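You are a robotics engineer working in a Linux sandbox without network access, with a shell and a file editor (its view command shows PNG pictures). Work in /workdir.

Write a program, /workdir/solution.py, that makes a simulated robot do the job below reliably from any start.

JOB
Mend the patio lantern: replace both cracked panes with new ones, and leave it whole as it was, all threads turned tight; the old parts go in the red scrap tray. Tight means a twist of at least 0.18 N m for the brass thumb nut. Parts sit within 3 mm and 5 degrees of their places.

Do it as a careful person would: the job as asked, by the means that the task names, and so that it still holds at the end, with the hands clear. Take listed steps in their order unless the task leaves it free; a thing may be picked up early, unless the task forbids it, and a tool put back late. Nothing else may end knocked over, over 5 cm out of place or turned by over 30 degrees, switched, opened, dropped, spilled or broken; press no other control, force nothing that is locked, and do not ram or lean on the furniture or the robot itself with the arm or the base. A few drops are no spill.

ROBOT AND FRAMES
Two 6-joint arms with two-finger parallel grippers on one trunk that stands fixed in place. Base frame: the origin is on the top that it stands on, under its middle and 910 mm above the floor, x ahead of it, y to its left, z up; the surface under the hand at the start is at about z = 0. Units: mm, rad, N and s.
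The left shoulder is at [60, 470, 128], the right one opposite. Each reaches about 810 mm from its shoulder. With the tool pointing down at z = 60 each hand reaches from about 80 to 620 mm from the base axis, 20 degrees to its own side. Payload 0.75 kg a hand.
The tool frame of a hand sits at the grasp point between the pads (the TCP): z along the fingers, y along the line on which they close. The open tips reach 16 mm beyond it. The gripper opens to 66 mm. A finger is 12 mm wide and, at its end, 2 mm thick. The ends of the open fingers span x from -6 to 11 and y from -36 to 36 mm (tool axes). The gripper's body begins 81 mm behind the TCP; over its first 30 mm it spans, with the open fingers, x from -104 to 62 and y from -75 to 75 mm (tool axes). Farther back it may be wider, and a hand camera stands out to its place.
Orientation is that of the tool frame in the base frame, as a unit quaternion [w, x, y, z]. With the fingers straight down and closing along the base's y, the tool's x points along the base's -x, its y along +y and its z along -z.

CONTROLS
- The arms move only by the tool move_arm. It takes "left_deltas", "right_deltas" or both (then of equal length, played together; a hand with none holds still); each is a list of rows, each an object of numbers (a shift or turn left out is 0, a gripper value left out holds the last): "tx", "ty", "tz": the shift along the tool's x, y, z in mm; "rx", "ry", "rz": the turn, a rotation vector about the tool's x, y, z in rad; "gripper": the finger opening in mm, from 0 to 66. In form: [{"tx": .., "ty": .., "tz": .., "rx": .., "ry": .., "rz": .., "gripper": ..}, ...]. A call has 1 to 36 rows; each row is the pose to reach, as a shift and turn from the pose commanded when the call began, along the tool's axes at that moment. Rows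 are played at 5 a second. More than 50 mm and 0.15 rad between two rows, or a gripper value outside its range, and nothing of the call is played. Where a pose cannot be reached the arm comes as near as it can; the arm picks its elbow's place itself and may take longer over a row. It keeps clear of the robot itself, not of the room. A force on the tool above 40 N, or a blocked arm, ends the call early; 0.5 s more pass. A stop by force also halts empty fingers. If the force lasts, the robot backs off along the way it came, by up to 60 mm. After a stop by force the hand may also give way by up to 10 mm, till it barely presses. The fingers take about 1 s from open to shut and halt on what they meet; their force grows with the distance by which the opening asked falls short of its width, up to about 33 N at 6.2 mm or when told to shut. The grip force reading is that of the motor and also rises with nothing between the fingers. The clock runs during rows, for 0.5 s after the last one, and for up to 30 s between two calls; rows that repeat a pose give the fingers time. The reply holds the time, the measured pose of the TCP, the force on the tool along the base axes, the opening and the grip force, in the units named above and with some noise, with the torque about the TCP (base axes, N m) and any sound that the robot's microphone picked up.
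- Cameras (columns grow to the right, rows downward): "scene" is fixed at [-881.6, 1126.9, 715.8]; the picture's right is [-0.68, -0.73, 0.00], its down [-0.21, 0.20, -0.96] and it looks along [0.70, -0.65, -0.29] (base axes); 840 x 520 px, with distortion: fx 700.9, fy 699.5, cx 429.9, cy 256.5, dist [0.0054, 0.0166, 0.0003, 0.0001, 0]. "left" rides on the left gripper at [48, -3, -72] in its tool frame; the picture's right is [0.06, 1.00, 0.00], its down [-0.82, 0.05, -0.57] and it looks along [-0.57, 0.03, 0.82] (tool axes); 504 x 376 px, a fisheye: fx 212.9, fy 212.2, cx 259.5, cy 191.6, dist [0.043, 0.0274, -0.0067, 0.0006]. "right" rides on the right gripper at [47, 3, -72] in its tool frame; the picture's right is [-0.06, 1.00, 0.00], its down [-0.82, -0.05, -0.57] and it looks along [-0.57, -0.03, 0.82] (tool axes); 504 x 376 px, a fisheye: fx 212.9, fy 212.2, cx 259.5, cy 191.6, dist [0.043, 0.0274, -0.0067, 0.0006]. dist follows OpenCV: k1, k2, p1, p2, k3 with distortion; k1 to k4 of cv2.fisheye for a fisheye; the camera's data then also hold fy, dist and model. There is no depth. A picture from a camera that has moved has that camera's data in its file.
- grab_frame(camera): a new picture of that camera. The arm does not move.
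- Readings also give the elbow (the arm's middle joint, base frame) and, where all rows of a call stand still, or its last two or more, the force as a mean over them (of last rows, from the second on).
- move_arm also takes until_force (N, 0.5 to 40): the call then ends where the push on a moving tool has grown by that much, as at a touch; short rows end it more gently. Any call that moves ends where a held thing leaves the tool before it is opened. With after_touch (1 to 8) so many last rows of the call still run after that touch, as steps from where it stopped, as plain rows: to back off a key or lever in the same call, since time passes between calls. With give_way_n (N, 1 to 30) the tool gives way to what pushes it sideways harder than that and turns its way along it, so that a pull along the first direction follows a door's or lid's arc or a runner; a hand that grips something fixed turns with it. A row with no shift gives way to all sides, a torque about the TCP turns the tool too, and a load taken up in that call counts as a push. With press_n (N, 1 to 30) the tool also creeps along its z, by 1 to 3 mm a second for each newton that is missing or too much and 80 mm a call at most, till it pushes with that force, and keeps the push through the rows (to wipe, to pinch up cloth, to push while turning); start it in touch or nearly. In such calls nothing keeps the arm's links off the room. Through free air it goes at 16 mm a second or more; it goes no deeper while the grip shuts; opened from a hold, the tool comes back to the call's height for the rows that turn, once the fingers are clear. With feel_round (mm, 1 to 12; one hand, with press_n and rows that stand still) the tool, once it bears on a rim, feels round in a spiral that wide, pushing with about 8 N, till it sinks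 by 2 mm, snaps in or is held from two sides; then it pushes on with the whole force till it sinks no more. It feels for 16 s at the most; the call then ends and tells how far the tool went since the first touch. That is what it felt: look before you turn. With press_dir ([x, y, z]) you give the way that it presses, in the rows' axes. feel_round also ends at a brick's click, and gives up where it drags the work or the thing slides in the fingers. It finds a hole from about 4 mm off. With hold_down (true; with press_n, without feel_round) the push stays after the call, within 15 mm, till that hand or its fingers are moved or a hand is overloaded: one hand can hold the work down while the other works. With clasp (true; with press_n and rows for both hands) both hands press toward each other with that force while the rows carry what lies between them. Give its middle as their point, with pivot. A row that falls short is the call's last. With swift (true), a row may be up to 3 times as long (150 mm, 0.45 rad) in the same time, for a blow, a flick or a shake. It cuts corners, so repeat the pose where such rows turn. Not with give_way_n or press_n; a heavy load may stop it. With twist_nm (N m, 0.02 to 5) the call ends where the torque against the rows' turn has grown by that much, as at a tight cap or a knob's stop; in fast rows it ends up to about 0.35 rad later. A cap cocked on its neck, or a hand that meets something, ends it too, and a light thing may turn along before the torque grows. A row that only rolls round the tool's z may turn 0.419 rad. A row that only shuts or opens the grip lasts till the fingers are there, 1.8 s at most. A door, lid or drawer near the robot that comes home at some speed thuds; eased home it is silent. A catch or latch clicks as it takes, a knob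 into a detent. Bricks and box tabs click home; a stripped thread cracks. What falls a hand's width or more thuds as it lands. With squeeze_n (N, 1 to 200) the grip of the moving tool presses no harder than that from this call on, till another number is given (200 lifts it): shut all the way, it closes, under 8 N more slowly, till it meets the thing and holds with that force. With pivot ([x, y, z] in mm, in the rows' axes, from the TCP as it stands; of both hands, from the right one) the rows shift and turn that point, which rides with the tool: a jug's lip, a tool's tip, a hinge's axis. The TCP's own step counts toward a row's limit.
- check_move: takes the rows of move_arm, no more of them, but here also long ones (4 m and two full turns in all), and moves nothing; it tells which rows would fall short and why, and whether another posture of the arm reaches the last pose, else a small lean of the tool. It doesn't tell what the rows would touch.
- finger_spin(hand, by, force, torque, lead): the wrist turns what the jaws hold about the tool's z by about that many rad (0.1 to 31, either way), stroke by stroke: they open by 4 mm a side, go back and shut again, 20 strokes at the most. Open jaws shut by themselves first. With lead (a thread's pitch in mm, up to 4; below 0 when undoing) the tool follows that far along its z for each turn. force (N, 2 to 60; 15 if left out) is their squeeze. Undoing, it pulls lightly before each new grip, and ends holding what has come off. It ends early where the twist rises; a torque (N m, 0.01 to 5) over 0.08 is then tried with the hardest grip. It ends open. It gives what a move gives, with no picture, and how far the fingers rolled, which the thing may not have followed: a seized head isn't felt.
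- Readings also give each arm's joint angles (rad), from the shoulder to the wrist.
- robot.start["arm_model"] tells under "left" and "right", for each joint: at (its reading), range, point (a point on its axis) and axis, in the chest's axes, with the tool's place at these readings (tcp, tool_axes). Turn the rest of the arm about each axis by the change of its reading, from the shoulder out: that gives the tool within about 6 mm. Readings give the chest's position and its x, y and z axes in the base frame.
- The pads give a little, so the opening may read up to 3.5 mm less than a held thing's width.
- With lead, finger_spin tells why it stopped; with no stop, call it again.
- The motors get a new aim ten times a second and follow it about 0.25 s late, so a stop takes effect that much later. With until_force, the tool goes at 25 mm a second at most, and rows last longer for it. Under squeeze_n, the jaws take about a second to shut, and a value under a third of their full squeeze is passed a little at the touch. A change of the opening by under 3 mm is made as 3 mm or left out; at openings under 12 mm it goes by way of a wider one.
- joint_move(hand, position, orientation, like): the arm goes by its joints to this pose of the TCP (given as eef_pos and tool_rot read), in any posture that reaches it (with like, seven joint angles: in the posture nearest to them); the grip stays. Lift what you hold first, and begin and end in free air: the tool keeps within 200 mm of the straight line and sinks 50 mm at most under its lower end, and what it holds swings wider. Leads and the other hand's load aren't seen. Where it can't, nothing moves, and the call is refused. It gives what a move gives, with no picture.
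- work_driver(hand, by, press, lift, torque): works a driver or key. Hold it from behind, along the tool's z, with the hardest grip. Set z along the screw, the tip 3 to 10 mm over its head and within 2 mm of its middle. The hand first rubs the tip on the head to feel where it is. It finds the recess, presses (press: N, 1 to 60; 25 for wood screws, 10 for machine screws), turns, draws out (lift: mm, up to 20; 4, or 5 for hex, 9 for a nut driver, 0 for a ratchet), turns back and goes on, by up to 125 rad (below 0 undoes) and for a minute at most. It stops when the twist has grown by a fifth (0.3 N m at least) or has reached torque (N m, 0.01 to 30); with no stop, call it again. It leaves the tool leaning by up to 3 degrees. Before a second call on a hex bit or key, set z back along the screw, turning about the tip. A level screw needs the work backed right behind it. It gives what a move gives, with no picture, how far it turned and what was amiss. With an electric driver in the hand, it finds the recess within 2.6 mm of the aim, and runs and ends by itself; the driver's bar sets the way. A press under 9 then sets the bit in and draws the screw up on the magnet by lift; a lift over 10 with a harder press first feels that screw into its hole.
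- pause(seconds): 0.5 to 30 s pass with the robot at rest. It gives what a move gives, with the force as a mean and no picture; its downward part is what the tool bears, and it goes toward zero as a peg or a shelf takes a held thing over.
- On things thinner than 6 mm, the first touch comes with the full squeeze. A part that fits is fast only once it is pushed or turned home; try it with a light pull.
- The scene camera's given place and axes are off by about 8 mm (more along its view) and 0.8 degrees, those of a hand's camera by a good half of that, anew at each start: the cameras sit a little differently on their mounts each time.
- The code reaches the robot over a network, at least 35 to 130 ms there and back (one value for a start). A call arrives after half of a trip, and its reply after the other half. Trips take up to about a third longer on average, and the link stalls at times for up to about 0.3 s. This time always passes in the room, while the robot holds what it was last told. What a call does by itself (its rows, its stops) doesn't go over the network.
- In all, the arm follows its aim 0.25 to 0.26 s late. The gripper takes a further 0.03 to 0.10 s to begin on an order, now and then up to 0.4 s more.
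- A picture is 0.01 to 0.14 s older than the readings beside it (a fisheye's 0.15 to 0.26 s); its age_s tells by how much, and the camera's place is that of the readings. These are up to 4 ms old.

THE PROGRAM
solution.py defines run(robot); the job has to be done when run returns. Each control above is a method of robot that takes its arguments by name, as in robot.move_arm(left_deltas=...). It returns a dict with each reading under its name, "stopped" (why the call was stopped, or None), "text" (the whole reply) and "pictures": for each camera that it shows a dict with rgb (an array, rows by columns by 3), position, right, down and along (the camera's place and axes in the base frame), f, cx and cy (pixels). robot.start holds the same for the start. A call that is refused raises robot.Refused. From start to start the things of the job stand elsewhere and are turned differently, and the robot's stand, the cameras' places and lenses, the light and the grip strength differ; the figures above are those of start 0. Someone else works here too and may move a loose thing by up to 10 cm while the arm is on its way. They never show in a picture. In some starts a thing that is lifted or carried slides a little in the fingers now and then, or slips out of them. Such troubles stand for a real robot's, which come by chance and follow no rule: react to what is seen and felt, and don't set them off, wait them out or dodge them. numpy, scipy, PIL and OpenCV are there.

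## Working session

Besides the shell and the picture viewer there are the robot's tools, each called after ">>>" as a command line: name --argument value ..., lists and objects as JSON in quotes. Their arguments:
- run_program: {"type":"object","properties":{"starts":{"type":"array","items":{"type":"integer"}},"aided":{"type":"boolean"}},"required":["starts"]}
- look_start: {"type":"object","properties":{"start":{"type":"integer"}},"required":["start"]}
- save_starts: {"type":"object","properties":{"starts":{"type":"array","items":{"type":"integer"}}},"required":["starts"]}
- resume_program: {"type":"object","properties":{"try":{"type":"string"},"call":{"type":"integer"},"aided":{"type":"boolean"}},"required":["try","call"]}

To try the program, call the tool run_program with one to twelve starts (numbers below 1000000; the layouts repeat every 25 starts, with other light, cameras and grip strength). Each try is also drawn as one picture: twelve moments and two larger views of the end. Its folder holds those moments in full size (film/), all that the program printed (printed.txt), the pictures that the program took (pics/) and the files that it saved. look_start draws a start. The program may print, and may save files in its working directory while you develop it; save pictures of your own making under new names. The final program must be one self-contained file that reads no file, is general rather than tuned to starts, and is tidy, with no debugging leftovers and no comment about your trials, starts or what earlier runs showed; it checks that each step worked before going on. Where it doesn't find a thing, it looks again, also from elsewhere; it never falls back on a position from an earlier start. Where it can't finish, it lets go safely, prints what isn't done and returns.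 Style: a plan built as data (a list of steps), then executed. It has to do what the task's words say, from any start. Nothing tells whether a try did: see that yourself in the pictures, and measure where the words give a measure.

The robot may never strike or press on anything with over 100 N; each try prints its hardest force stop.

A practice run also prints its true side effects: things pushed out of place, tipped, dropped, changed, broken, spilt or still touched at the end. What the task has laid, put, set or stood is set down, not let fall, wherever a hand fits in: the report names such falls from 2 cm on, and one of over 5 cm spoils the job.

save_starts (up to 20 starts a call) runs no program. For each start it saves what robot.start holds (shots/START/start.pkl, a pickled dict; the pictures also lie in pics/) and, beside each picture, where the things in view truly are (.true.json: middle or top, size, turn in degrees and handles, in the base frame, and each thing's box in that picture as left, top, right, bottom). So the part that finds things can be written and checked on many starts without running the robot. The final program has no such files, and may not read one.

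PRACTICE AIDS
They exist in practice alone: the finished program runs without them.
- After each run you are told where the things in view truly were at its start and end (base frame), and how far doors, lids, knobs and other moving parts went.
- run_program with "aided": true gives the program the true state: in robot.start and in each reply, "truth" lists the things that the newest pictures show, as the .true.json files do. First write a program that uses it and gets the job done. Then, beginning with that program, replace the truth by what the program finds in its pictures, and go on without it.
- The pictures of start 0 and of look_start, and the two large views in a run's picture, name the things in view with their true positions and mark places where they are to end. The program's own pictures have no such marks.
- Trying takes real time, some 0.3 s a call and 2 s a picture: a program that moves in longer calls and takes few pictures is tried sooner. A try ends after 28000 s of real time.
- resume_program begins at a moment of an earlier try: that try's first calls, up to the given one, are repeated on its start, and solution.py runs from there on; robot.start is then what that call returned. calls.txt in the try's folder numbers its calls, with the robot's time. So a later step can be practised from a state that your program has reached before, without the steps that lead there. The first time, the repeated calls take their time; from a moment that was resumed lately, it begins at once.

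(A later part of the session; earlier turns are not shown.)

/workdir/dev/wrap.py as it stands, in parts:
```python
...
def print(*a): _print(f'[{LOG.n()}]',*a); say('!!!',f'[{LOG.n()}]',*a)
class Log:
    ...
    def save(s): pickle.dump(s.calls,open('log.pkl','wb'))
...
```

>>> run_program --starts '[134,135,136,137,138,139,140,141,142,143,144,145]'

```text
start 134: the program ran to its end; ended at 1583 s after 797 calls; force stops 0; side effects: none; picture: runs/057_start134/film.png
truly, at the start (base frame, mm): patio lantern middle [259.0, -8.0, 85.0], turned 1.0 degrees; lantern pane middle [208.0, -216.0, 65.0], turned 87.0 degrees; lantern pane middle [155.0, -214.0, 65.0], turned 87.0 degrees; lantern pane middle [258.0, 42.0, 85.0], turned 1.0 degrees; lantern pane middle [209.0, -9.0, 85.0], turned 91.0 degrees; lantern frame middle [259.0, -8.0, 148.0], turned 1.0 degrees; lantern roof middle [259.0, -8.0, 189.0], turned 1.0 degrees; brass thumb nut middle [208.0, -62.0, 165.0], turned 1.0 degrees; brass thumb nut middle [310.0, 45.0, 165.0], turned 1.0 degrees; cracked pane middle [260.0, -58.0, 85.0], turned 1.0 degrees; cracked pane middle [309.0, -7.0, 85.0], turned 91.0 degrees; scrap tray top [268.0, 256.0, 4.0], turned 119.0 degrees; pane block middle [181.0, -215.0, 17.0], turned 87.0 degrees; red scrap tray middle [268.0, 256.0, 15.0], turned 119.0 degrees
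truly, at the end (base frame, mm): patio lantern middle [253.0, -25.0, 85.0], turned -7.0 degrees; lantern pane middle [302.0, -31.0, 85.0], turned 84.0 degrees; lantern pane middle [247.0, -75.0, 85.0], turned -6.0 degrees; lantern pane middle [259.0, 25.0, 85.0], turned -7.0 degrees; lantern pane middle [203.0, -20.0, 85.0], turned 84.0 degrees; lantern frame middle [252.0, -25.0, 148.0], turned -7.0 degrees; lantern roof middle [252.0, -24.0, 189.0], turned -7.0 degrees; brass thumb nut middle [195.0, -72.0, 165.0], turned -86.0 degrees; brass thumb nut middle [311.0, 21.0, 165.0], turned 114.0 degrees; cracked pane middle [249.0, 277.0, 6.0], turned 10.0 degrees; cracked pane middle [251.0, 289.0, 9.0], turned 10.0 degrees; scrap tray top [268.0, 256.0, 4.0], turned 119.0 degrees; red scrap tray middle [268.0, 256.0, 15.0], turned 119.0 degrees; pane block middle [181.0, -215.0, 17.0], turned 87.0 degrees
The lantern is mended.

start 135: the program ran to its end; ended at 1592 s after 815 calls; force stops 0; side effects: none; picture: runs/057_start135/film.png
truly, at the start (base frame, mm): patio lantern middle [173.0, 4.0, 85.0], turned 102.0 degrees; lantern pane middle [240.0, -213.0, 65.0], turned 110.0 degrees; lantern pane middle [190.0, -232.0, 65.0], turned 110.0 degrees; lantern pane middle [124.0, -7.0, 85.0], turned 102.0 degrees; lantern pane middle [183.0, -45.0, 85.0], turned -168.0 degrees; lantern frame middle [173.0, 4.0, 148.0], turned 102.0 degrees; lantern roof middle [173.0, 4.0, 189.0], turned 102.0 degrees; brass thumb nut middle [235.0, -37.0, 165.0], turned 102.0 degrees; brass thumb nut middle [110.0, 44.0, 165.0], turned 102.0 degrees; cracked pane middle [222.0, 14.0, 85.0], turned 102.0 degrees; cracked pane middle [162.0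, 53.0, 85.0], turned -168.0 degrees; scrap tray top [241.0, 268.0, 4.0], turned 61.0 degrees; pane block middle [215.0, -222.0, 17.0], turned 110.0 degrees; red scrap tray middle [241.0, 268.0, 15.0], turned 61.0 degrees
truly, at the end (base frame, mm): patio lantern middle [164.0, -1.0, 85.0], turned 106.0 degrees; lantern pane middle [150.0, 47.0, 85.0], turned 16.0 degrees; lantern pane middle [212.0, 12.0, 85.0], turned 106.0 degrees; lantern pane middle [116.0, -15.0, 85.0], turned 106.0 degrees; lantern pane middle [178.0, -50.0, 85.0], turned -164.0 degrees; lantern frame middle [164.0, -2.0, 148.0], turned 106.0 degrees; lantern roof middle [165.0, -2.0, 189.0], turned 107.0 degrees; brass thumb nut middle [229.0, -37.0, 165.0], turned 138.0 degrees; brass thumb nut middle [99.0, 35.0, 165.0], turned 22.0 degrees; cracked pane middle [229.0, 245.0, 6.0], turned -48.0 degrees; cracked pane middle [222.0, 235.0, 9.0], turned 132.0 degrees; scrap tray top [241.0, 268.0, 4.0], turned 61.0 degrees; red scrap tray middle [241.0, 268.0, 15.0], turned 61.0 degrees; pane block middle [214.0, -223.0, 17.0], turned 110.0 degrees
The lantern is mended.

start 136: the program ran to its end; ended at 1447 s after 775 calls; force stops 0; side effects: none; picture: runs/057_start136/film.png
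truly, at the start (base frame, mm): patio lantern middle [106.0, 166.0, 85.0], turned -124.0 degrees; lantern pane middle [221.0, 377.0, 65.0], turned -99.0 degrees; lantern pane middle [273.0, 369.0, 65.0], turned -99.0 degrees; lantern pane middle [148.0, 138.0, 85.0], turned -124.0 degrees; lantern pane middle [134.0, 208.0, 85.0], turned -34.0 degrees; lantern frame middle [106.0, 166.0, 148.0], turned -124.0 degrees; lantern roof middle [106.0, 166.0, 189.0], turned -124.0 degrees; brass thumb nut middle [92.0, 239.0, 165.0], turned -124.0 degrees; brass thumb nut middle [121.0, 93.0, 165.0], turned -124.0 degrees; cracked pane middle [65.0, 194.0, 85.0], turned -124.0 degrees; cracked pane middle [79.0, 125.0, 85.0], turned -34.0 degrees; scrap tray top [254.0, -111.0, 4.0], turned -101.0 degrees; pane block middle [247.0, 373.0, 17.0], turned -99.0 degrees
truly, at the end (base frame, mm): patio lantern middle [108.0, 172.0, 85.0], turned -126.0 degrees; lantern pane middle [67.0, 200.0, 85.0], turned -126.0 degrees; lantern pane middle [79.0, 130.0, 85.0], turned 144.0 degrees; lantern pane middle [148.0, 142.0, 85.0], turned -126.0 degrees; lantern pane middle [137.0, 213.0, 85.0], turned -36.0 degrees; lantern frame middle [107.0, 171.0, 148.0], turned -126.0 degrees; lantern roof middle [106.0, 171.0, 189.0], turned -126.0 degrees; brass thumb nut middle [96.0, 245.0, 165.0], turned 3.0 degrees; brass thumb nut middle [120.0, 98.0, 165.0], turned 121.0 degrees; cracked pane middle [250.0, -132.0, 6.0], turned -28.0 degrees; cracked pane middle [258.0, -138.0, 9.0], turned 137.0 degrees; scrap tray top [254.0, -111.0, 4.0], turned -101.0 degrees; pane block middle [244.0, 373.0, 17.0], turned -99.0 degrees
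The lantern is mended.

start 137: the program ran to its end; ended at 1546 s after 780 calls; force stops 0; side effects: none; picture: runs/057_start137/film.png
truly, at the start (base frame, mm): patio lantern middle [233.0, -57.0, 85.0], turned 27.0 degrees; lantern pane middle [256.0, -287.0, 65.0], turned 71.0 degrees; lantern pane middle [206.0, -270.0, 65.0], turned 71.0 degrees; lantern pane middle [210.0, -12.0, 85.0], turned 27.0 degrees; lantern pane middle [188.0, -79.0, 85.0], turned 117.0 degrees; lantern frame middle [233.0, -57.0, 148.0], turned 27.0 degrees; lantern roof middle [233.0, -57.0, 189.0], turned 27.0 degrees; brass thumb nut middle [210.0, -127.0, 165.0], turned 27.0 degrees; brass thumb nut middle [256.0, 14.0, 165.0], turned 27.0 degrees; cracked pane middle [256.0, -101.0, 85.0], turned 27.0 degrees; cracked pane middle [277.0, -34.0, 85.0], turned 117.0 degrees; scrap tray top [216.0, 200.0, 4.0], turned 71.0 degrees; pane block middle [231.0, -279.0, 17.0], turned 71.0 degrees; red scrap tray middle [216.0, 200.0, 15.0], turned 71.0 degrees
truly, at the end (base frame, mm): patio lantern middle [228.0, -55.0, 85.0], turned 26.0 degrees; lantern pane middle [273.0, -32.0, 85.0], turned -64.0 degrees; lantern pane middle [250.0, -100.0, 85.0], turned 26.0 degrees; lantern pane middle [206.0, -10.0, 85.0], turned 26.0 degrees; lantern pane middle [183.0, -77.0, 85.0], turned 116.0 degrees; lantern frame middle [229.0, -55.0, 148.0], turned 26.0 degrees; lantern roof middle [229.0, -54.0, 189.0], turned 26.0 degrees; brass thumb nut middle [204.0, -125.0, 165.0], turned 62.0 degrees; brass thumb nut middle [253.0, 15.0, 165.0], turned 9.0 degrees; cracked pane middle [209.0, 173.0, 6.0], turned -38.0 degrees; cracked pane middle [205.0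, 159.0, 9.0], turned 130.0 degrees; scrap tray top [216.0, 200.0, 4.0], turned 71.0 degrees; pane block middle [231.0, -278.0, 17.0], turned 71.0 degrees; red scrap tray middle [216.0, 200.0, 15.0], turned 71.0 degrees
put back the frame: the frame has slipped out of the fingers
The lantern is mended.

start 138: the program ran to its end; ended at 1727 s after 932 calls; force stops 0; side effects: none; picture: runs/057_start138/film.png
truly, at the start (base frame, mm): patio lantern middle [192.0, -18.0, 85.0], turned 59.0 degrees; lantern pane middle [316.0, -205.0, 65.0], turned 118.0 degrees; lantern pane middle [269.0, -230.0, 65.0], turned 118.0 degrees; lantern pane middle [150.0, 8.0, 85.0], turned 59.0 degrees; lantern pane middle [167.0, -61.0, 85.0], turned 149.0 degrees; lantern frame middle [192.0, -18.0, 148.0], turned 59.0 degrees; lantern roof middle [192.0, -18.0, 189.0], turned 59.0 degrees; brass thumb nut middle [211.0, -90.0, 165.0], turned 59.0 degrees; brass thumb nut middle [174.0, 54.0, 165.0], turned 59.0 degrees; cracked pane middle [235.0, -44.0, 85.0], turned 59.0 degrees; cracked pane middle [218.0, 25.0, 85.0], turned 149.0 degrees; scrap tray top [303.0, 216.0, 4.0], turned 91.0 degrees; pane block middle [293.0, -218.0, 17.0], turned 118.0 degrees; red scrap tray middle [303.0, 216.0, 15.0], turned 91.0 degrees
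truly, at the end (base frame, mm): patio lantern middle [186.0, -14.0, 85.0], turned 61.0 degrees; lantern pane middle [209.0, 31.0, 85.0], turned -29.0 degrees; lantern pane middle [229.0, -37.0, 85.0], turned 61.0 degrees; lantern pane middle [141.0, 9.0, 85.0], turned 61.0 degrees; lantern pane middle [161.0, -57.0, 85.0], turned 151.0 degrees; lantern frame middle [186.0, -13.0, 148.0], turned 61.0 degrees; lantern roof middle [185.0, -13.0, 189.0], turned 61.0 degrees; brass thumb nut middle [206.0, -85.0, 165.0], turned -114.0 degrees; brass thumb nut middle [165.0, 57.0, 165.0], turned -65.0 degrees; cracked pane middle [300.0, 249.0, 6.0], turned -18.0 degrees; cracked pane middle [303.0, 259.0, 9.0], turned 163.0 degrees; scrap tray top [303.0, 217.0, 4.0], turned 91.0 degrees; pane block middle [293.0, -217.0, 17.0], turned 118.0 degrees; red scrap tray middle [303.0, 217.0, 15.0], turned 91.0 degrees
fit the second new pane: the pane doesn't sit square in the hand
The lantern is mended.

start 139: the program ran to its end; ended at 1656 s after 815 calls; force stops 0; side effects: none; picture: runs/057_start139/film.png
truly, at the start (base frame, mm): patio lantern middle [156.0, 52.0, 85.0], turned -72.0 degrees; lantern pane middle [218.0, 254.0, 65.0], turned -68.0 degrees; lantern pane middle [267.0, 274.0, 65.0], turned -68.0 degrees; lantern pane middle [204.0, 68.0, 85.0], turned -72.0 degrees; lantern pane middle [140.0, 100.0, 85.0], turned 18.0 degrees; lantern frame middle [156.0, 52.0, 148.0], turned -72.0 degrees; lantern roof middle [156.0, 52.0, 189.0], turned -72.0 degrees; brass thumb nut middle [90.0, 86.0, 165.0], turned -72.0 degrees; brass thumb nut middle [223.0, 19.0, 165.0], turned -72.0 degrees; cracked pane middle [109.0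, 37.0, 85.0], turned -72.0 degrees; cracked pane middle [172.0, 5.0, 85.0], turned 18.0 degrees; scrap tray top [274.0, -200.0, 4.0], turned -67.0 degrees; pane block middle [243.0, 264.0, 17.0], turned -68.0 degrees; red scrap tray middle [274.0, -200.0, 15.0], turned -67.0 degrees
truly, at the end (base frame, mm): patio lantern middle [160.0, 46.0, 85.0], turned -65.0 degrees; lantern pane middle [115.0, 24.0, 85.0], turned -65.0 degrees; lantern pane middle [182.0, 0.0, 85.0], turned -155.0 degrees; lantern pane middle [206.0, 67.0, 85.0], turned -65.0 degrees; lantern pane middle [139.0, 91.0, 85.0], turned 25.0 degrees; lantern frame middle [161.0, 46.0, 148.0], turned -65.0 degrees; lantern roof middle [161.0, 47.0, 189.0], turned -65.0 degrees; brass thumb nut middle [91.0, 71.0, 165.0], turned 2.0 degrees; brass thumb nut middle [230.0, 20.0, 165.0], turned 170.0 degrees; cracked pane middle [264.0, -178.0, 6.0], turned 41.0 degrees; cracked pane middle [260.0, -164.0, 9.0], turned -127.0 degrees; scrap tray top [274.0, -200.0, 4.0], turned -67.0 degrees; pane block middle [243.0, 264.0, 17.0], turned -68.0 degrees; red scrap tray middle [274.0, -200.0, 15.0], turned -67.0 degrees
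The lantern is mended.

start 140: the program ran to its end; ended at 1893 s after 960 calls; force stops 0; side effects: none; picture: runs/057_start140/film.png
truly, at the start (base frame, mm): patio lantern middle [287.0, 113.0, 85.0], turned 91.0 degrees; lantern pane middle [239.0, -107.0, 65.0], turned 110.0 degrees; lantern pane middle [189.0, -125.0, 65.0], turned 110.0 degrees; lantern pane middle [237.0, 112.0, 85.0], turned 91.0 degrees; lantern pane middle [288.0, 63.0, 85.0], turned -179.0 degrees; lantern frame middle [287.0, 113.0, 148.0], turned 91.0 degrees; lantern roof middle [287.0, 113.0, 189.0], turned 91.0 degrees; brass thumb nut middle [341.0, 62.0, 165.0], turned 91.0 degrees; brass thumb nut middle [233.0, 164.0, 165.0], turned 91.0 degrees; cracked pane middle [337.0, 115.0, 85.0], turned 91.0 degrees; cracked pane middle [286.0, 163.0, 85.0], turned -179.0 degrees; scrap tray top [256.0, 338.0, 4.0], turned 82.0 degrees; red scrap tray middle [256.0, 338.0, 15.0], turned 82.0 degrees
truly, at the end (base frame, mm): patio lantern middle [285.0, 98.0, 85.0], turned 93.0 degrees; lantern pane middle [282.0, 147.0, 85.0], turned 3.0 degrees; lantern pane middle [335.0, 99.0, 85.0], turned 93.0 degrees; lantern pane middle [235.0, 96.0, 85.0], turned 93.0 degrees; lantern pane middle [288.0, 48.0, 85.0], turned -177.0 degrees; lantern frame middle [285.0, 98.0, 148.0], turned 93.0 degrees; lantern roof middle [284.0, 99.0, 189.0], turned 93.0 degrees; brass thumb nut middle [340.0, 48.0, 165.0], turned 47.0 degrees; brass thumb nut middle [230.0, 148.0, 165.0], turned -61.0 degrees; cracked pane middle [255.0, 305.0, 6.0], turned -29.0 degrees; cracked pane middle [270.0, 370.0, 8.0], turned 164.0 degrees; scrap tray top [256.0, 338.0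, 4.0], turned 82.0 degrees; red scrap tray middle [256.0, 338.0, 15.0], turned 82.0 degrees
The lantern is mended.

start 141: the program ran to its end; ended at 1448 s after 744 calls; force stops 0; side effects: none; picture: runs/057_start141/film.png
truly, at the start (base frame, mm): patio lantern middle [198.0, -3.0, 85.0], turned 64.0 degrees; lantern pane middle [224.0, -246.0, 65.0], turned 85.0 degrees; lantern pane middle [171.0, -241.0, 65.0], turned 85.0 degrees; lantern pane middle [153.0, 19.0, 85.0], turned 64.0 degrees; lantern pane middle [176.0, -48.0, 85.0], turned 154.0 degrees; lantern frame middle [198.0, -3.0, 148.0], turned 64.0 degrees; lantern roof middle [198.0, -3.0, 189.0], turned 64.0 degrees; brass thumb nut middle [222.0, -73.0, 165.0], turned 64.0 degrees; brass thumb nut middle [173.0, 67.0, 165.0], turned 64.0 degrees; cracked pane middle [243.0, -25.0, 85.0], turned 64.0 degrees; cracked pane middle [219.0, 42.0, 85.0], turned 154.0 degrees; scrap tray top [188.0, 245.0, 4.0], turned 90.0 degrees; red scrap tray middle [188.0, 245.0, 15.0], turned 90.0 degrees; pane block middle [198.0, -244.0, 17.0], turned 85.0 degrees
truly, at the end (base frame, mm): patio lantern middle [183.0, -2.0, 85.0], turned 67.0 degrees; lantern pane middle [202.0, 45.0, 85.0], turned -23.0 degrees; lantern pane middle [229.0, -21.0, 85.0], turned 67.0 degrees; lantern pane middle [137.0, 18.0, 85.0], turned 67.0 degrees; lantern pane middle [163.0, -48.0, 85.0], turned 157.0 degrees; lantern frame middle [183.0, -1.0, 148.0], turned 67.0 degrees; lantern roof middle [183.0, -1.0, 189.0], turned 67.0 degrees; brass thumb nut middle [211.0, -71.0, 165.0], turned 133.0 degrees; brass thumb nut middle [156.0, 67.0, 165.0], turned 29.0 degrees; cracked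 pane middle [192.0, 283.0, 6.0], turned 4.0 degrees; cracked pane middle [194.0, 219.0, 8.0], turned 147.0 degrees; scrap tray top [188.0, 245.0, 4.0], turned 90.0 degrees; pane block middle [197.0, -244.0, 17.0], turned 84.0 degrees; red scrap tray middle [188.0, 245.0, 15.0], turned 90.0 degrees
The lantern is mended.

start 142: the program ran to its end; ended at 1593 s after 803 calls; force stops 0; side effects: none; picture: runs/057_start142/film.png
truly, at the start (base frame, mm): patio lantern middle [191.0, -31.0, 85.0], turned 1.0 degrees; lantern pane middle [284.0, -280.0, 65.0], turned 101.0 degrees; lantern pane middle [232.0, -290.0, 65.0], turned 101.0 degrees; lantern pane middle [190.0, 19.0, 85.0], turned 1.0 degrees; lantern pane middle [141.0, -32.0, 85.0], turned 91.0 degrees; lantern frame middle [191.0, -31.0, 148.0], turned 1.0 degrees; lantern roof middle [191.0, -31.0, 189.0], turned 1.0 degrees; brass thumb nut middle [140.0, -84.0, 165.0], turned 1.0 degrees; brass thumb nut middle [243.0, 23.0, 165.0], turned 1.0 degrees; cracked pane middle [192.0, -81.0, 85.0], turned 1.0 degrees; cracked pane middle [241.0, -29.0, 85.0], turned 91.0 degrees; scrap tray top [279.0, 214.0, 4.0], turned 90.0 degrees; pane block middle [258.0, -285.0, 17.0], turned 101.0 degrees; red scrap tray middle [279.0, 214.0, 15.0], turned 90.0 degrees
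truly, at the end (base frame, mm): patio lantern middle [193.0, -28.0, 85.0], turned 6.0 degrees; lantern pane middle [243.0, -22.0, 85.0], turned -84.0 degrees; lantern pane middle [198.0, -77.0, 85.0], turned 6.0 degrees; lantern pane middle [188.0, 22.0, 85.0], turned 6.0 degrees; lantern pane middle [143.0, -33.0, 85.0], turned 96.0 degrees; lantern frame middle [192.0, -29.0, 148.0], turned 6.0 degrees; lantern roof middle [192.0, -29.0, 189.0], turned 6.0 degrees; brass thumb nut middle [147.0, -86.0, 165.0], turned 1.0 degrees; brass thumb nut middle [240.0, 30.0, 165.0], turned -71.0 degrees; cracked pane middle [274.0, 247.0, 6.0], turned -18.0 degrees; cracked pane middle [279.0, 262.0, 9.0], turned 163.0 degrees; scrap tray top [279.0, 214.0, 4.0], turned 90.0 degrees; pane block middle [257.0, -285.0, 17.0], turned 101.0 degrees; red scrap tray middle [279.0, 214.0, 15.0], turned 90.0 degrees
The lantern is mended.

start 143: the program ran to its end; ended at 1671 s after 851 calls; force stops 0; side effects: none; picture: runs/057_start143/film.png
truly, at the start (base frame, mm): patio lantern middle [75.0, 234.0, 85.0], turned -138.0 degrees; lantern pane middle [223.0, 462.0, 64.0], turned -88.0 degrees; lantern pane middle [281.0, 465.0, 65.0], turned -88.0 degrees; lantern pane middle [109.0, 197.0, 85.0], turned -138.0 degrees; lantern pane middle [113.0, 268.0, 85.0], turned -48.0 degrees; lantern frame middle [75.0, 234.0, 148.0], turned -138.0 degrees; lantern roof middle [75.0, 234.0, 189.0], turned -138.0 degrees; brass thumb nut middle [79.0, 309.0, 165.0], turned -138.0 degrees; brass thumb nut middle [72.0, 160.0, 165.0], turned -138.0 degrees; cracked pane middle [42.0, 272.0, 85.0], turned -138.0 degrees; cracked pane middle [38.0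, 201.0, 85.0], turned -48.0 degrees; scrap tray top [204.0, -67.0, 4.0], turned -92.0 degrees; pane block middle [253.0, 464.0, 17.0], turned -88.0 degrees; leaflet middle [687.0, 243.0, 133.0], turned -82.0 degrees
truly, at the end (base frame, mm): patio lantern middle [82.0, 238.0, 85.0], turned -139.0 degrees; lantern pane middle [49.0, 276.0, 85.0], turned -139.0 degrees; lantern pane middle [45.0, 205.0, 85.0], turned 132.0 degrees; lantern pane middle [115.0, 200.0, 85.0], turned -139.0 degrees; lantern pane middle [120.0, 271.0, 85.0], turned -49.0 degrees; lantern frame middle [83.0, 238.0, 148.0], turned -139.0 degrees; lantern roof middle [83.0, 238.0, 189.0], turned -139.0 degrees; brass thumb nut middle [87.0, 312.0, 165.0], turned -5.0 degrees; brass thumb nut middle [77.0, 164.0, 165.0], turned 98.0 degrees; cracked pane middle [211.0, -81.0, 6.0], turned -22.0 degrees; cracked pane middle [211.0, -96.0, 9.0], turned 146.0 degrees; scrap tray top [204.0, -67.0, 4.0], turned -92.0 degrees; pane block middle [257.0, 464.0, 17.0], turned -88.0 degrees
The lantern is mended.

start 144: the program ran to its end; ended at 1614 s after 850 calls; force stops 0; side effects: none; picture: runs/057_start144/film.png
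truly, at the start (base frame, mm): patio lantern middle [185.0, -18.0, 85.0], turned 42.0 degrees; lantern pane middle [258.0, -292.0, 65.0], turned 63.0 degrees; lantern pane middle [211.0, -268.0, 65.0], turned 63.0 degrees; lantern pane middle [151.0, 20.0, 85.0], turned 42.0 degrees; lantern pane middle [148.0, -51.0, 85.0], turned 132.0 degrees; lantern frame middle [185.0, -18.0, 148.0], turned 42.0 degrees; lantern roof middle [185.0, -18.0, 189.0], turned 42.0 degrees; brass thumb nut middle [181.0, -92.0, 165.0], turned 42.0 degrees; brass thumb nut middle [189.0, 57.0, 165.0], turned 42.0 degrees; cracked pane middle [218.0, -55.0, 85.0], turned 42.0 degrees; cracked pane middle [222.0, 16.0, 85.0], turned 132.0 degrees; scrap tray top [294.0, 260.0, 4.0], turned 121.0 degrees; pane block middle [235.0, -280.0, 17.0], turned 63.0 degrees; red scrap tray middle [294.0, 260.0, 15.0], turned 121.0 degrees
truly, at the end (base frame, mm): patio lantern middle [191.0, -21.0, 85.0], turned 40.0 degrees; lantern pane middle [229.0, 12.0, 85.0], turned -50.0 degrees; lantern pane middle [224.0, -59.0, 85.0], turned 40.0 degrees; lantern pane middle [159.0, 17.0, 85.0], turned 40.0 degrees; lantern pane middle [152.0, -53.0, 85.0], turned 130.0 degrees; lantern frame middle [192.0, -21.0, 148.0], turned 40.0 degrees; lantern roof middle [192.0, -21.0, 189.0], turned 40.0 degrees; brass thumb nut middle [184.0, -95.0, 165.0], turned 138.0 degrees; brass thumb nut middle [197.0, 53.0, 165.0], turned -60.0 degrees; cracked pane middle [276.0, 281.0, 6.0], turned 11.0 degrees; cracked pane middle [276.0, 292.0, 9.0], turned -168.0 degrees; scrap tray top [294.0, 260.0, 4.0], turned 121.0 degrees; pane block middle [236.0, -280.0, 17.0], turned 63.0 degrees; red scrap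 tray middle [294.0, 260.0, 15.0], turned 121.0 degrees
The lantern is mended.

start 145: the program ran to its end; ended at 1775 s after 954 calls; force stops 0; side effects: none; picture: runs/057_start145/film.png
truly, at the start (base frame, mm): patio lantern middle [153.0, -75.0, 85.0], turned 114.0 degrees; lantern pane middle [209.0, -328.0, 65.0], turned 82.0 degrees; lantern pane middle [156.0, -320.0, 65.0], turned 82.0 degrees; lantern pane middle [108.0, -95.0, 85.0], turned 114.0 degrees; lantern pane middle [174.0, -121.0, 85.0], turned -156.0 degrees; lantern frame middle [153.0, -75.0, 148.0], turned 114.0 degrees; lantern roof middle [153.0, -75.0, 189.0], turned 114.0 degrees; brass thumb nut middle [223.0, -102.0, 165.0], turned 114.0 degrees; brass thumb nut middle [84.0, -48.0, 165.0], turned 114.0 degrees; cracked pane middle [199.0, -55.0, 85.0], turned 114.0 degrees; cracked pane middle [133.0, -29.0, 85.0], turned -156.0 degrees; scrap tray top [203.0, 217.0, 4.0], turned 61.0 degrees; pane block middle [183.0, -324.0, 17.0], turned 82.0 degrees; red scrap tray middle [203.0, 217.0, 15.0], turned 61.0 degrees
truly, at the end (base frame, mm): patio lantern middle [157.0, -77.0, 85.0], turned 110.0 degrees; lantern pane middle [140.0, -31.0, 85.0], turned 20.0 degrees; lantern pane middle [203.0, -60.0, 85.0], turned 110.0 degrees; lantern pane middle [110.0, -94.0, 85.0], turned 110.0 degrees; lantern pane middle [173.0, -124.0, 85.0], turned -160.0 degrees; lantern frame middle [157.0, -78.0, 148.0], turned 110.0 degrees; lantern roof middle [157.0, -79.0, 189.0], turned 110.0 degrees; brass thumb nut middle [224.0, -109.0, 165.0], turned -120.0 degrees; brass thumb nut middle [90.0, -46.0, 165.0], turned 37.0 degrees; cracked pane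 middle [192.0, 195.0, 6.0], turned -49.0 degrees; cracked pane middle [183.0, 182.0, 9.0], turned 118.0 degrees; scrap tray top [202.0, 217.0, 4.0], turned 61.0 degrees; pane block middle [181.0, -324.0, 17.0], turned 82.0 degrees; red scrap tray middle [202.0, 217.0, 15.0], turned 61.0 degrees
fit the first new pane: the pane doesn't sit square in the hand
The lantern is mended.
```

View /workdir/runs/057_start137/film.png

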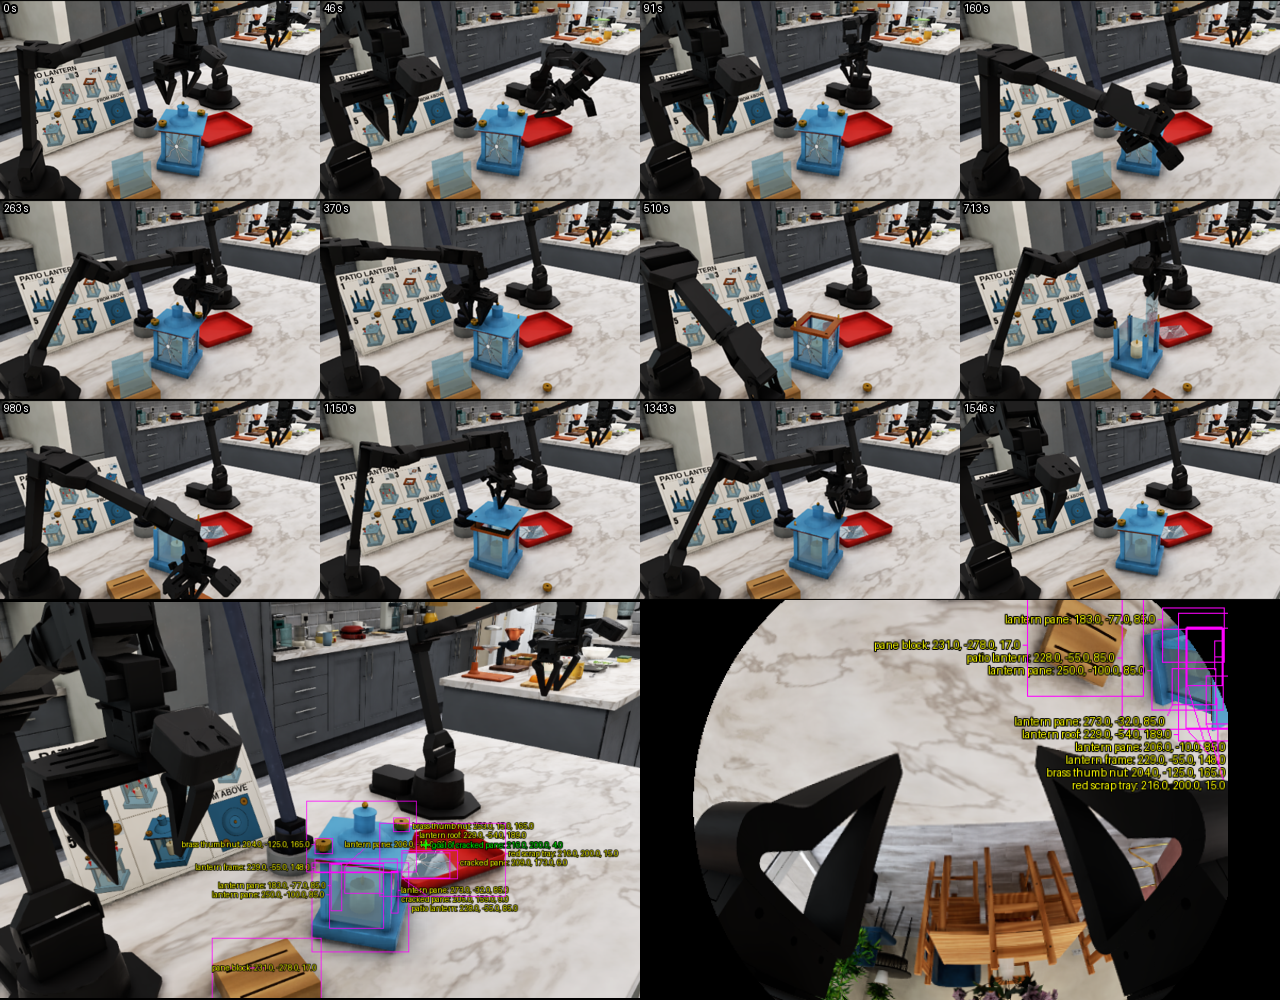

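```bash
cd /workdir && for s in 137 138 145; do echo == $s; cat runs/057_start$s/printed.txt; done; ls runs/057_start137 runs/057_start137/film; head -c 1500 runs/057_start137/calls.txt; cmp solution.py runs/057_start137/solution.py && echo same
```

```text
== 137
put back the frame: the frame has slipped out of the fingers
The lantern is mended.
== 138
fit the second new pane: the pane doesn't sit square in the hand
The lantern is mended.
== 145
fit the first new pane: the pane doesn't sit square in the hand
The lantern is mended.
runs/057_start137:
calls.txt
film
film.png
pics
printed.txt
solution.py

runs/057_start137/film:
00_0s.png
01_46s.png
02_91s.png
03_160s.png
04_263s.png
05_370s.png
06_510s.png
07_713s.png
08_980s.png
09_1150s.png
10_1343s.png
11_1546s.png
1 1.0 s joint_move
2 3.2 s move_arm
3 4.3 s pause
4 4.4 s grab_frame
5 5.5 s joint_move
6 10.3 s move_arm
7 11.4 s pause
8 11.5 s grab_frame
9 14.2 s move_arm
10 15.2 s pause
11 15.3 s grab_frame
12 17.9 s move_arm
13 19.0 s pause
14 19.1 s grab_frame
15 22.0 s move_arm
16 23.1 s pause
17 23.2 s grab_frame
18 25.9 s move_arm
19 27.0 s pause
20 27.0 s grab_frame
21 40.3 s move_arm
22 45.2 s move_arm
23 46.3 s pause
24 46.4 s grab_frame
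25 53.9 s move_arm
26 55.1 s pause
27 55.2 s grab_frame
28 60.9 s move_arm
29 62.0 s pause
30 62.1 s grab_frame
31 68.9 s move_arm
32 70.0 s pause
33 70.1 s grab_frame
34 77.7 s move_arm
35 78.8 s pause
36 78.8 s grab_frame
37 83.6 s move_arm
38 84.7 s pause
39 84.8 s grab_frame
40 91.1 s move_arm
41 92.1 s pause
42 92.2 s grab_frame
43 101.0 s move_arm
44 107.9 s move_arm
45 108.9 s pause
46 109.0 s grab_frame
47 120.4 s move_arm
48 121.5 s pause
49 121.6 s grab_frame
50 133.8 s move_arm
51 134.8 s pause
52 134.9 s grab_frame
53 148.4 s move_arm
54 149.5 s pause
55 149.6 s grab_frame
56 159.8 s move_arm
57 160.8 s pause
58 160.9 s grab_frame
59 167.5 s move_arm
60 168.6 s pause
61 168.7 s grab_frame
62 175.9 s move_arm
63 177.0 s pause
64 177.1 s grab_frame
65 208.7 s move_arm
66 213.9 s move_arm
67 215.0 s pause
68 215.0 s grab_frame
69 218.9 s move_arm
70 220.3 s move_arm
71 221.7 s move_arm
72 223.9 s move_arm
73 224.7 s move_arm
74 226.3 s move_arm
75 227.9 s move_arm
76 230.7 s move_arm
77 232.9 s move_arm
78 237.2 s move_arm
79 238.2 s pasame
```

```bash
cd /workdir && awk '$2>955 && $2<1110' runs/057_start137/calls.txt | tr '\n' ';' ; echo; ls runs/057_start137/pics | grep png | wc -l; ls runs/057_start137/pics | grep png | tail -70 | tr '\n' ' '; grep -n "slipped out" src/*.py
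```

```text
456 955.1 s move_arm;457 956.1 s move_arm;458 957.0 s move_arm;459 958.0 s move_arm;460 959.0 s move_arm;461 960.0 s move_arm;462 961.0 s move_arm;463 962.0 s move_arm;464 962.8 s move_arm;465 964.2 s move_arm;466 968.2 s move_arm;467 973.2 s move_arm;468 974.2 s pause;469 974.3 s grab_frame;470 980.3 s move_arm;471 981.3 s pause;472 981.4 s grab_frame;473 985.3 s move_arm;474 986.7 s move_arm;475 990.3 s move_arm;476 998.3 s move_arm;477 999.4 s pause;478 999.4 s grab_frame;479 1001.7 s move_arm;480 1002.5 s joint_move;481 1005.9 s move_arm;482 1007.0 s pause;483 1007.0 s grab_frame;484 1011.1 s move_arm;485 1012.2 s pause;486 1012.3 s grab_frame;487 1016.2 s move_arm;488 1017.6 s move_arm;489 1019.0 s move_arm;490 1022.6 s move_arm;491 1030.0 s move_arm;492 1031.0 s pause;493 1031.1 s grab_frame;494 1032.8 s move_arm;495 1034.2 s move_arm;496 1035.5 s move_arm;497 1036.6 s move_arm;498 1037.5 s move_arm;499 1038.5 s move_arm;500 1039.5 s move_arm;501 1040.5 s move_arm;502 1041.5 s move_arm;503 1042.5 s move_arm;504 1043.5 s move_arm;505 1044.5 s move_arm;506 1045.5 s move_arm;507 1046.3 s move_arm;508 1047.5 s move_arm;509 1051.8 s move_arm;510 1052.8 s pause;511 1052.9 s grab_frame;512 1058.4 s move_arm;513 1059.5 s pause;514 1059.6 s grab_frame;515 1065.4 s move_arm;516 1066.5 s pause;517 1066.5 s grab_frame;518 1070.4 s move_arm;519 1071.8 s move_arm;520 1075.4 s move_arm;521 1082.3 s move_arm;522 1083.3 s pause;523 1083.4 s grab_frame;524 1085.0 s move_arm;525 1086.0 s move_arm;526 1087.0 s move_arm;527 1088.0 s move_arm;528 1089.0 s move_arm;529 1090.0 s move_arm;530 1091.0 s move_arm;531 1092.0 s move_arm;532 1093.0 s move_arm;533 1094.0 s move_arm;534 1095.0 s move_arm;535 1096.0 s move_arm;536 1097.0 s move_arm;537 1098.0 s move_arm;538 1099.0 s move_arm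;539 1100.0 s move_arm;540 1101.0 s move_arm;541 1102.0 s move_arm;542 1103.0 s move_arm;543 1104.0 s move_arm;544 1105.0 s move_arm;545 1106.2 s move_arm;546 1107.2 s move_arm;547 1108.1 s move_arm;548 1109.1 s move_arm;
75
013_left.png 017_right.png 021_left.png 024_right.png 030_left.png 034_left.png 038_left.png 042_left.png 046_left.png 050_left.png 054_left.png 060_right.png 064_right.png 068_right.png 072_right.png 076_right.png 080_right.png 083_right.png 088_right.png 102_right.png 107_right.png 147_right.png 164_right.png 168_right.png 208_right.png 224_right.png 227_right.png 235_right.png 253_right.png 256_right.png 263_right.png 281_right.png 285_left.png 289_right.png 310_left.png 338_left.png 342_left.png 346_right.png 365_left.png 391_left.png 395_right.png 402_right.png 405_right.png 408_right.png 454_right.png 460_right.png 464_right.png 467_right.png 516_right.png 520_right.png 526_right.png 531_right.png 534_right.png 541_right.png 560_right.png 563_right.png 566_right.png 572_right.png 609_right.png 612_right.png 620_right.png 647_right.png 655_right.png 679_right.png 739_right.png 747_right.png 770_right.png 821_right.png 824_right.png 835_right.png src/d_arm.py:20:        super().__init__(f"the {name} has slipped out of the fingers")
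```

```bash
cd /workdir && python - <<'E'
from PIL import Image, ImageDraw
names=['516_right','520_right','526_right','531_right','534_right','541_right']
ims=[Image.open(f'runs/057_start137/pics/{n}.png').convert('RGB') for n in names]
w,h=ims[0].size
s=Image.new('RGB',(3*w,2*h))
for i,(n,im) in enumerate(zip(names,ims)):
    ImageDraw.Draw(im).text((4,4),n,fill=(255,255,0))
    s.paste(im,((i%3)*w,(i//3)*h))
s.save('dev/s137.png')
E
cat runs/057_start137/pics/526_right.json | head -c 700; echo; grep -n "def put_back_frame" -A48 src/i_parts.py
```

```text
{"position": [188.7, -126.9, 270.0], "right": [-0.1858, 0.9824, 0.0156], "down": [0.7931, 0.1405, 0.5927], "along": [0.58, 0.1225, -0.8053], "f": 212.9, "cx": 259.5, "cy": 191.6, "fy": 212.2, "dist": [0.043, 0.0274, -0.0067, 0.0006], "model": "fisheye", "age_s": 0.214}
```

View /workdir/dev/s137.png

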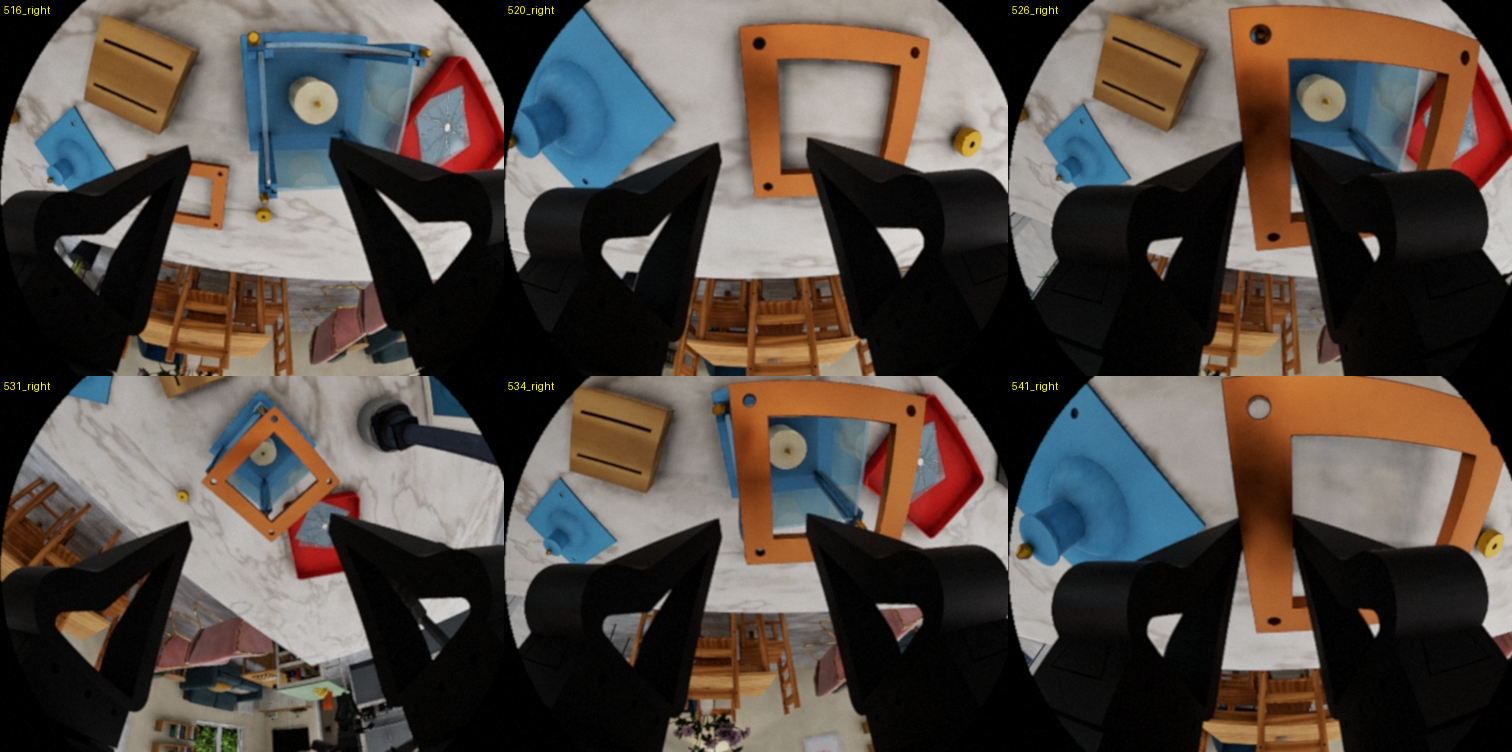

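```bash
cd /workdir && grep -n "def resisting_twist" -B2 -A42 src/*.py | cut -d- -f3- | cut -c1-170; grep -n "resisting_twist\|TIGHT" src/*.py; for r in runs/056*; do echo -n "$r: "; grep -h "resisting_twist" $r/out.txt | sed 's/.*-> *//' | tr '\n' ' ' | cut -c1-200; echo; done
```

```text
src/i_parts.py:263:def resisting_twist(arm):
    return -arm.reading("torque") @ arm.tool[:3, 2]


def snug_up(arm):
    """Turn on in small steps; True once the twist shows the nut to be tight."""
    twists = []
    while arm.joints[5] < JOINT_HIGH[5] - 0.1:
        arm.roll(0.04 if twists and twists[-1] > 0.2 else 0.08)
        twists.append(resisting_twist(arm))
        if len(twists) >= 2 and np.mean(twists[-2:]) > TIGHT:
            return True
        if len(twists) >= 8 and np.mean(twists[-4:]) > 0.24 and np.mean(twists[-4:]) < np.mean(twists[-8:-4]) + 0.02:
            return True
        if len(twists) >= 6 and max(twists[-3:]) < 0.1:
            return False
    return False


def tighten(world):
    """Run the nut that was put on last down its stud and turn it tight."""
    arm, name = world.worker, list(world.mounted)[-1]
    T, touches, seated = reach_for_nut(world, arm, name, -STROKE / 2), [], False
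    for _ in range(18):
        T = grip_nut(world, name, T, touches)
        if seated and snug_up(arm):
            if world.mounted[name] > 2.5:
                raise Trouble(f"the {name} jams before it is down")
            world.mounted[name] = 0.0
            arm.grip(NUT_PART.opening)
            lift(arm, 34)
            return
        seated = not seated and (not arm.roll(STROKE, twist_nm=0.12) or resisting_twist(arm) > 0.14)
        touches = [arm.tool]
        world.mounted[name] = max(world.mounted[name] - STROKE_RISE * (arm.joints[5] / STROKE + 0.5), 0.0)
        arm.grip(NUT_PART.opening)
        if not arm.anchored:
            arm.anchor()
        arm.roll(-STROKE / 2 - arm.joints[5])
        arm.settle(shift(z=world.mounted[name]) @ felt_place(T, touches), 0.8)
    raise Trouble(f"the {name} doesn't get tight")
src/i_parts.py:6:TIGHT = 0.30
src/i_parts.py:263:def resisting_twist(arm):
src/i_parts.py:272:        twists.append(resisting_twist(arm))
src/i_parts.py:273:        if len(twists) >= 2 and np.mean(twists[-2:]) > TIGHT:
src/i_parts.py:295:        seated = not seated and (not arm.roll(STROKE, twist_nm=0.12) or resisting_twist(arm) > 0.14)
runs/056_start110: [631 t1271] resisting_twist 0.03 q5 2.74  [636 t1282] resisting_twist 0.02 q5 2.74  [642 t1294] resisting_twist 0.02 q5 2.74  [646 t1304] resisting_twist 0.02 q5 2.73  [652 t1318] resisting_twist 0.04

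runs/056_start111: [587 t1156] resisting_twist 0.04 q5 2.74  [591 t1166] resisting_twist 0.05 q5 2.73  [596 t1177] resisting_twist 0.03 q5 2.73  [603 t1192] resisting_twist 0.04 q5 2.73  [608 t1203] resisting_twist 0.05

runs/056_start112: [658 t1286] resisting_twist -0.02 q5 2.74  [666 t1301] resisting_twist 0.04 q5 2.73  [673 t1316] resisting_twist 0.04 q5 2.73  [679 t1328] resisting_twist 0.02 q5 2.74  [685 t1340] resisting_twist 0.0

runs/056_start113: [635 t1226] resisting_twist 0.05 q5 2.74  [648 t1247] resisting_twist 0.02 q5 2.73  [655 t1261] resisting_twist 0.04 q5 2.73  [665 t1279] resisting_twist 0.05 q5 2.73  [674 t1296] resisting_twist 0.04

runs/056_start114: [624 t1295] resisting_twist 0.03 q5 2.73  [630 t1308] resisting_twist 0.03 q5 2.74  [637 t1322] resisting_twist 0.08 q5 2.74  [642 t1334] resisting_twist 0.04 q5 2.73  [650 t1350] resisting_twist 0.04

runs/056_start115: [814 t1607] resisting_twist 0.04 q5 2.75  [824 t1626] resisting_twist 0.07 q5 2.74  [836 t1648] resisting_twist 0.02 q5 2.74  [847 t1668] resisting_twist 0.05 q5 2.74  [859 t1689] resisting_twist 0.04

runs/056_start116: [592 t1157] resisting_twist 0.07 q5 2.73  [597 t1168] resisting_twist 0.05 q5 2.73  [604 t1181] resisting_twist 0.06 q5 2.74  [610 t1194] resisting_twist 0.02 q5 2.73  [614 t1203] resisting_twist 0.05

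runs/056_start117: [822 t1488] resisting_twist 0.04 q5 2.75  [829 t1502] resisting_twist 0.04 q5 2.75  [834 t1513] resisting_twist 0.01 q5 2.75  [839 t1524] resisting_twist 0.01 q5 2.75  [844 t1535] resisting_twist 0.01

runs/056_start118: [626 t1175] resisting_twist 0.08 q5 2.73  [631 t1186] resisting_twist 0.04 q5 2.72  [637 t1198] resisting_twist 0.03 q5 2.73  [643 t1211] resisting_twist 0.04 q5 2.72  [648 t1222] resisting_twist 0.02

runs/056_start119: [600 t1196] resisting_twist 0.05 q5 2.73  [606 t1208] resisting_twist 0.04 q5 2.73  [615 t1225] resisting_twist 0.04 q5 2.73  [624 t1242] resisting_twist 0.04 q5 2.73  [632 t1258] resisting_twist 0.02

runs/056_start120: [600 t1239] resisting_twist 0.06 q5 2.71  [605 t1250] resisting_twist 0.07 q5 2.71  [610 t1262] resisting_twist 0.01 q5 2.70  [616 t1275] resisting_twist 0.05 q5 2.72  [621 t1286] resisting_twist 0.04

runs/056_start121: [616 t1255] resisting_twist 0.04 q5 2.73  [623 t1269] resisting_twist 0.02 q5 2.73  [630 t1284] resisting_twist 0.04 q5 2.73  [636 t1297] resisting_twist 0.06 q5 2.73  [642 t1310] resisting_twist 0.01
```

```bash
cd /workdir && python - <<'E'
from PIL import Image, ImageDraw
import glob
fs=[sorted(glob.glob(f'runs/057_start{s}/film/11_*'))[0] for s in range(134,146)]
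ims=[Image.open(f).convert('RGB') for f in fs]
print(ims[0].size)
w,h=480,297
s=Image.new('RGB',(4*w,3*h))
for i,im in enumerate(ims):
    im=im.resize((w,h),Image.LANCZOS)
    ImageDraw.Draw(im).text((4,16),str(134+i),fill=(255,255,0))
    s.paste(im,((i%4)*w,(i//4)*h))
s.save('dev/ends057.png')
E
```

```text
(640, 400)
```

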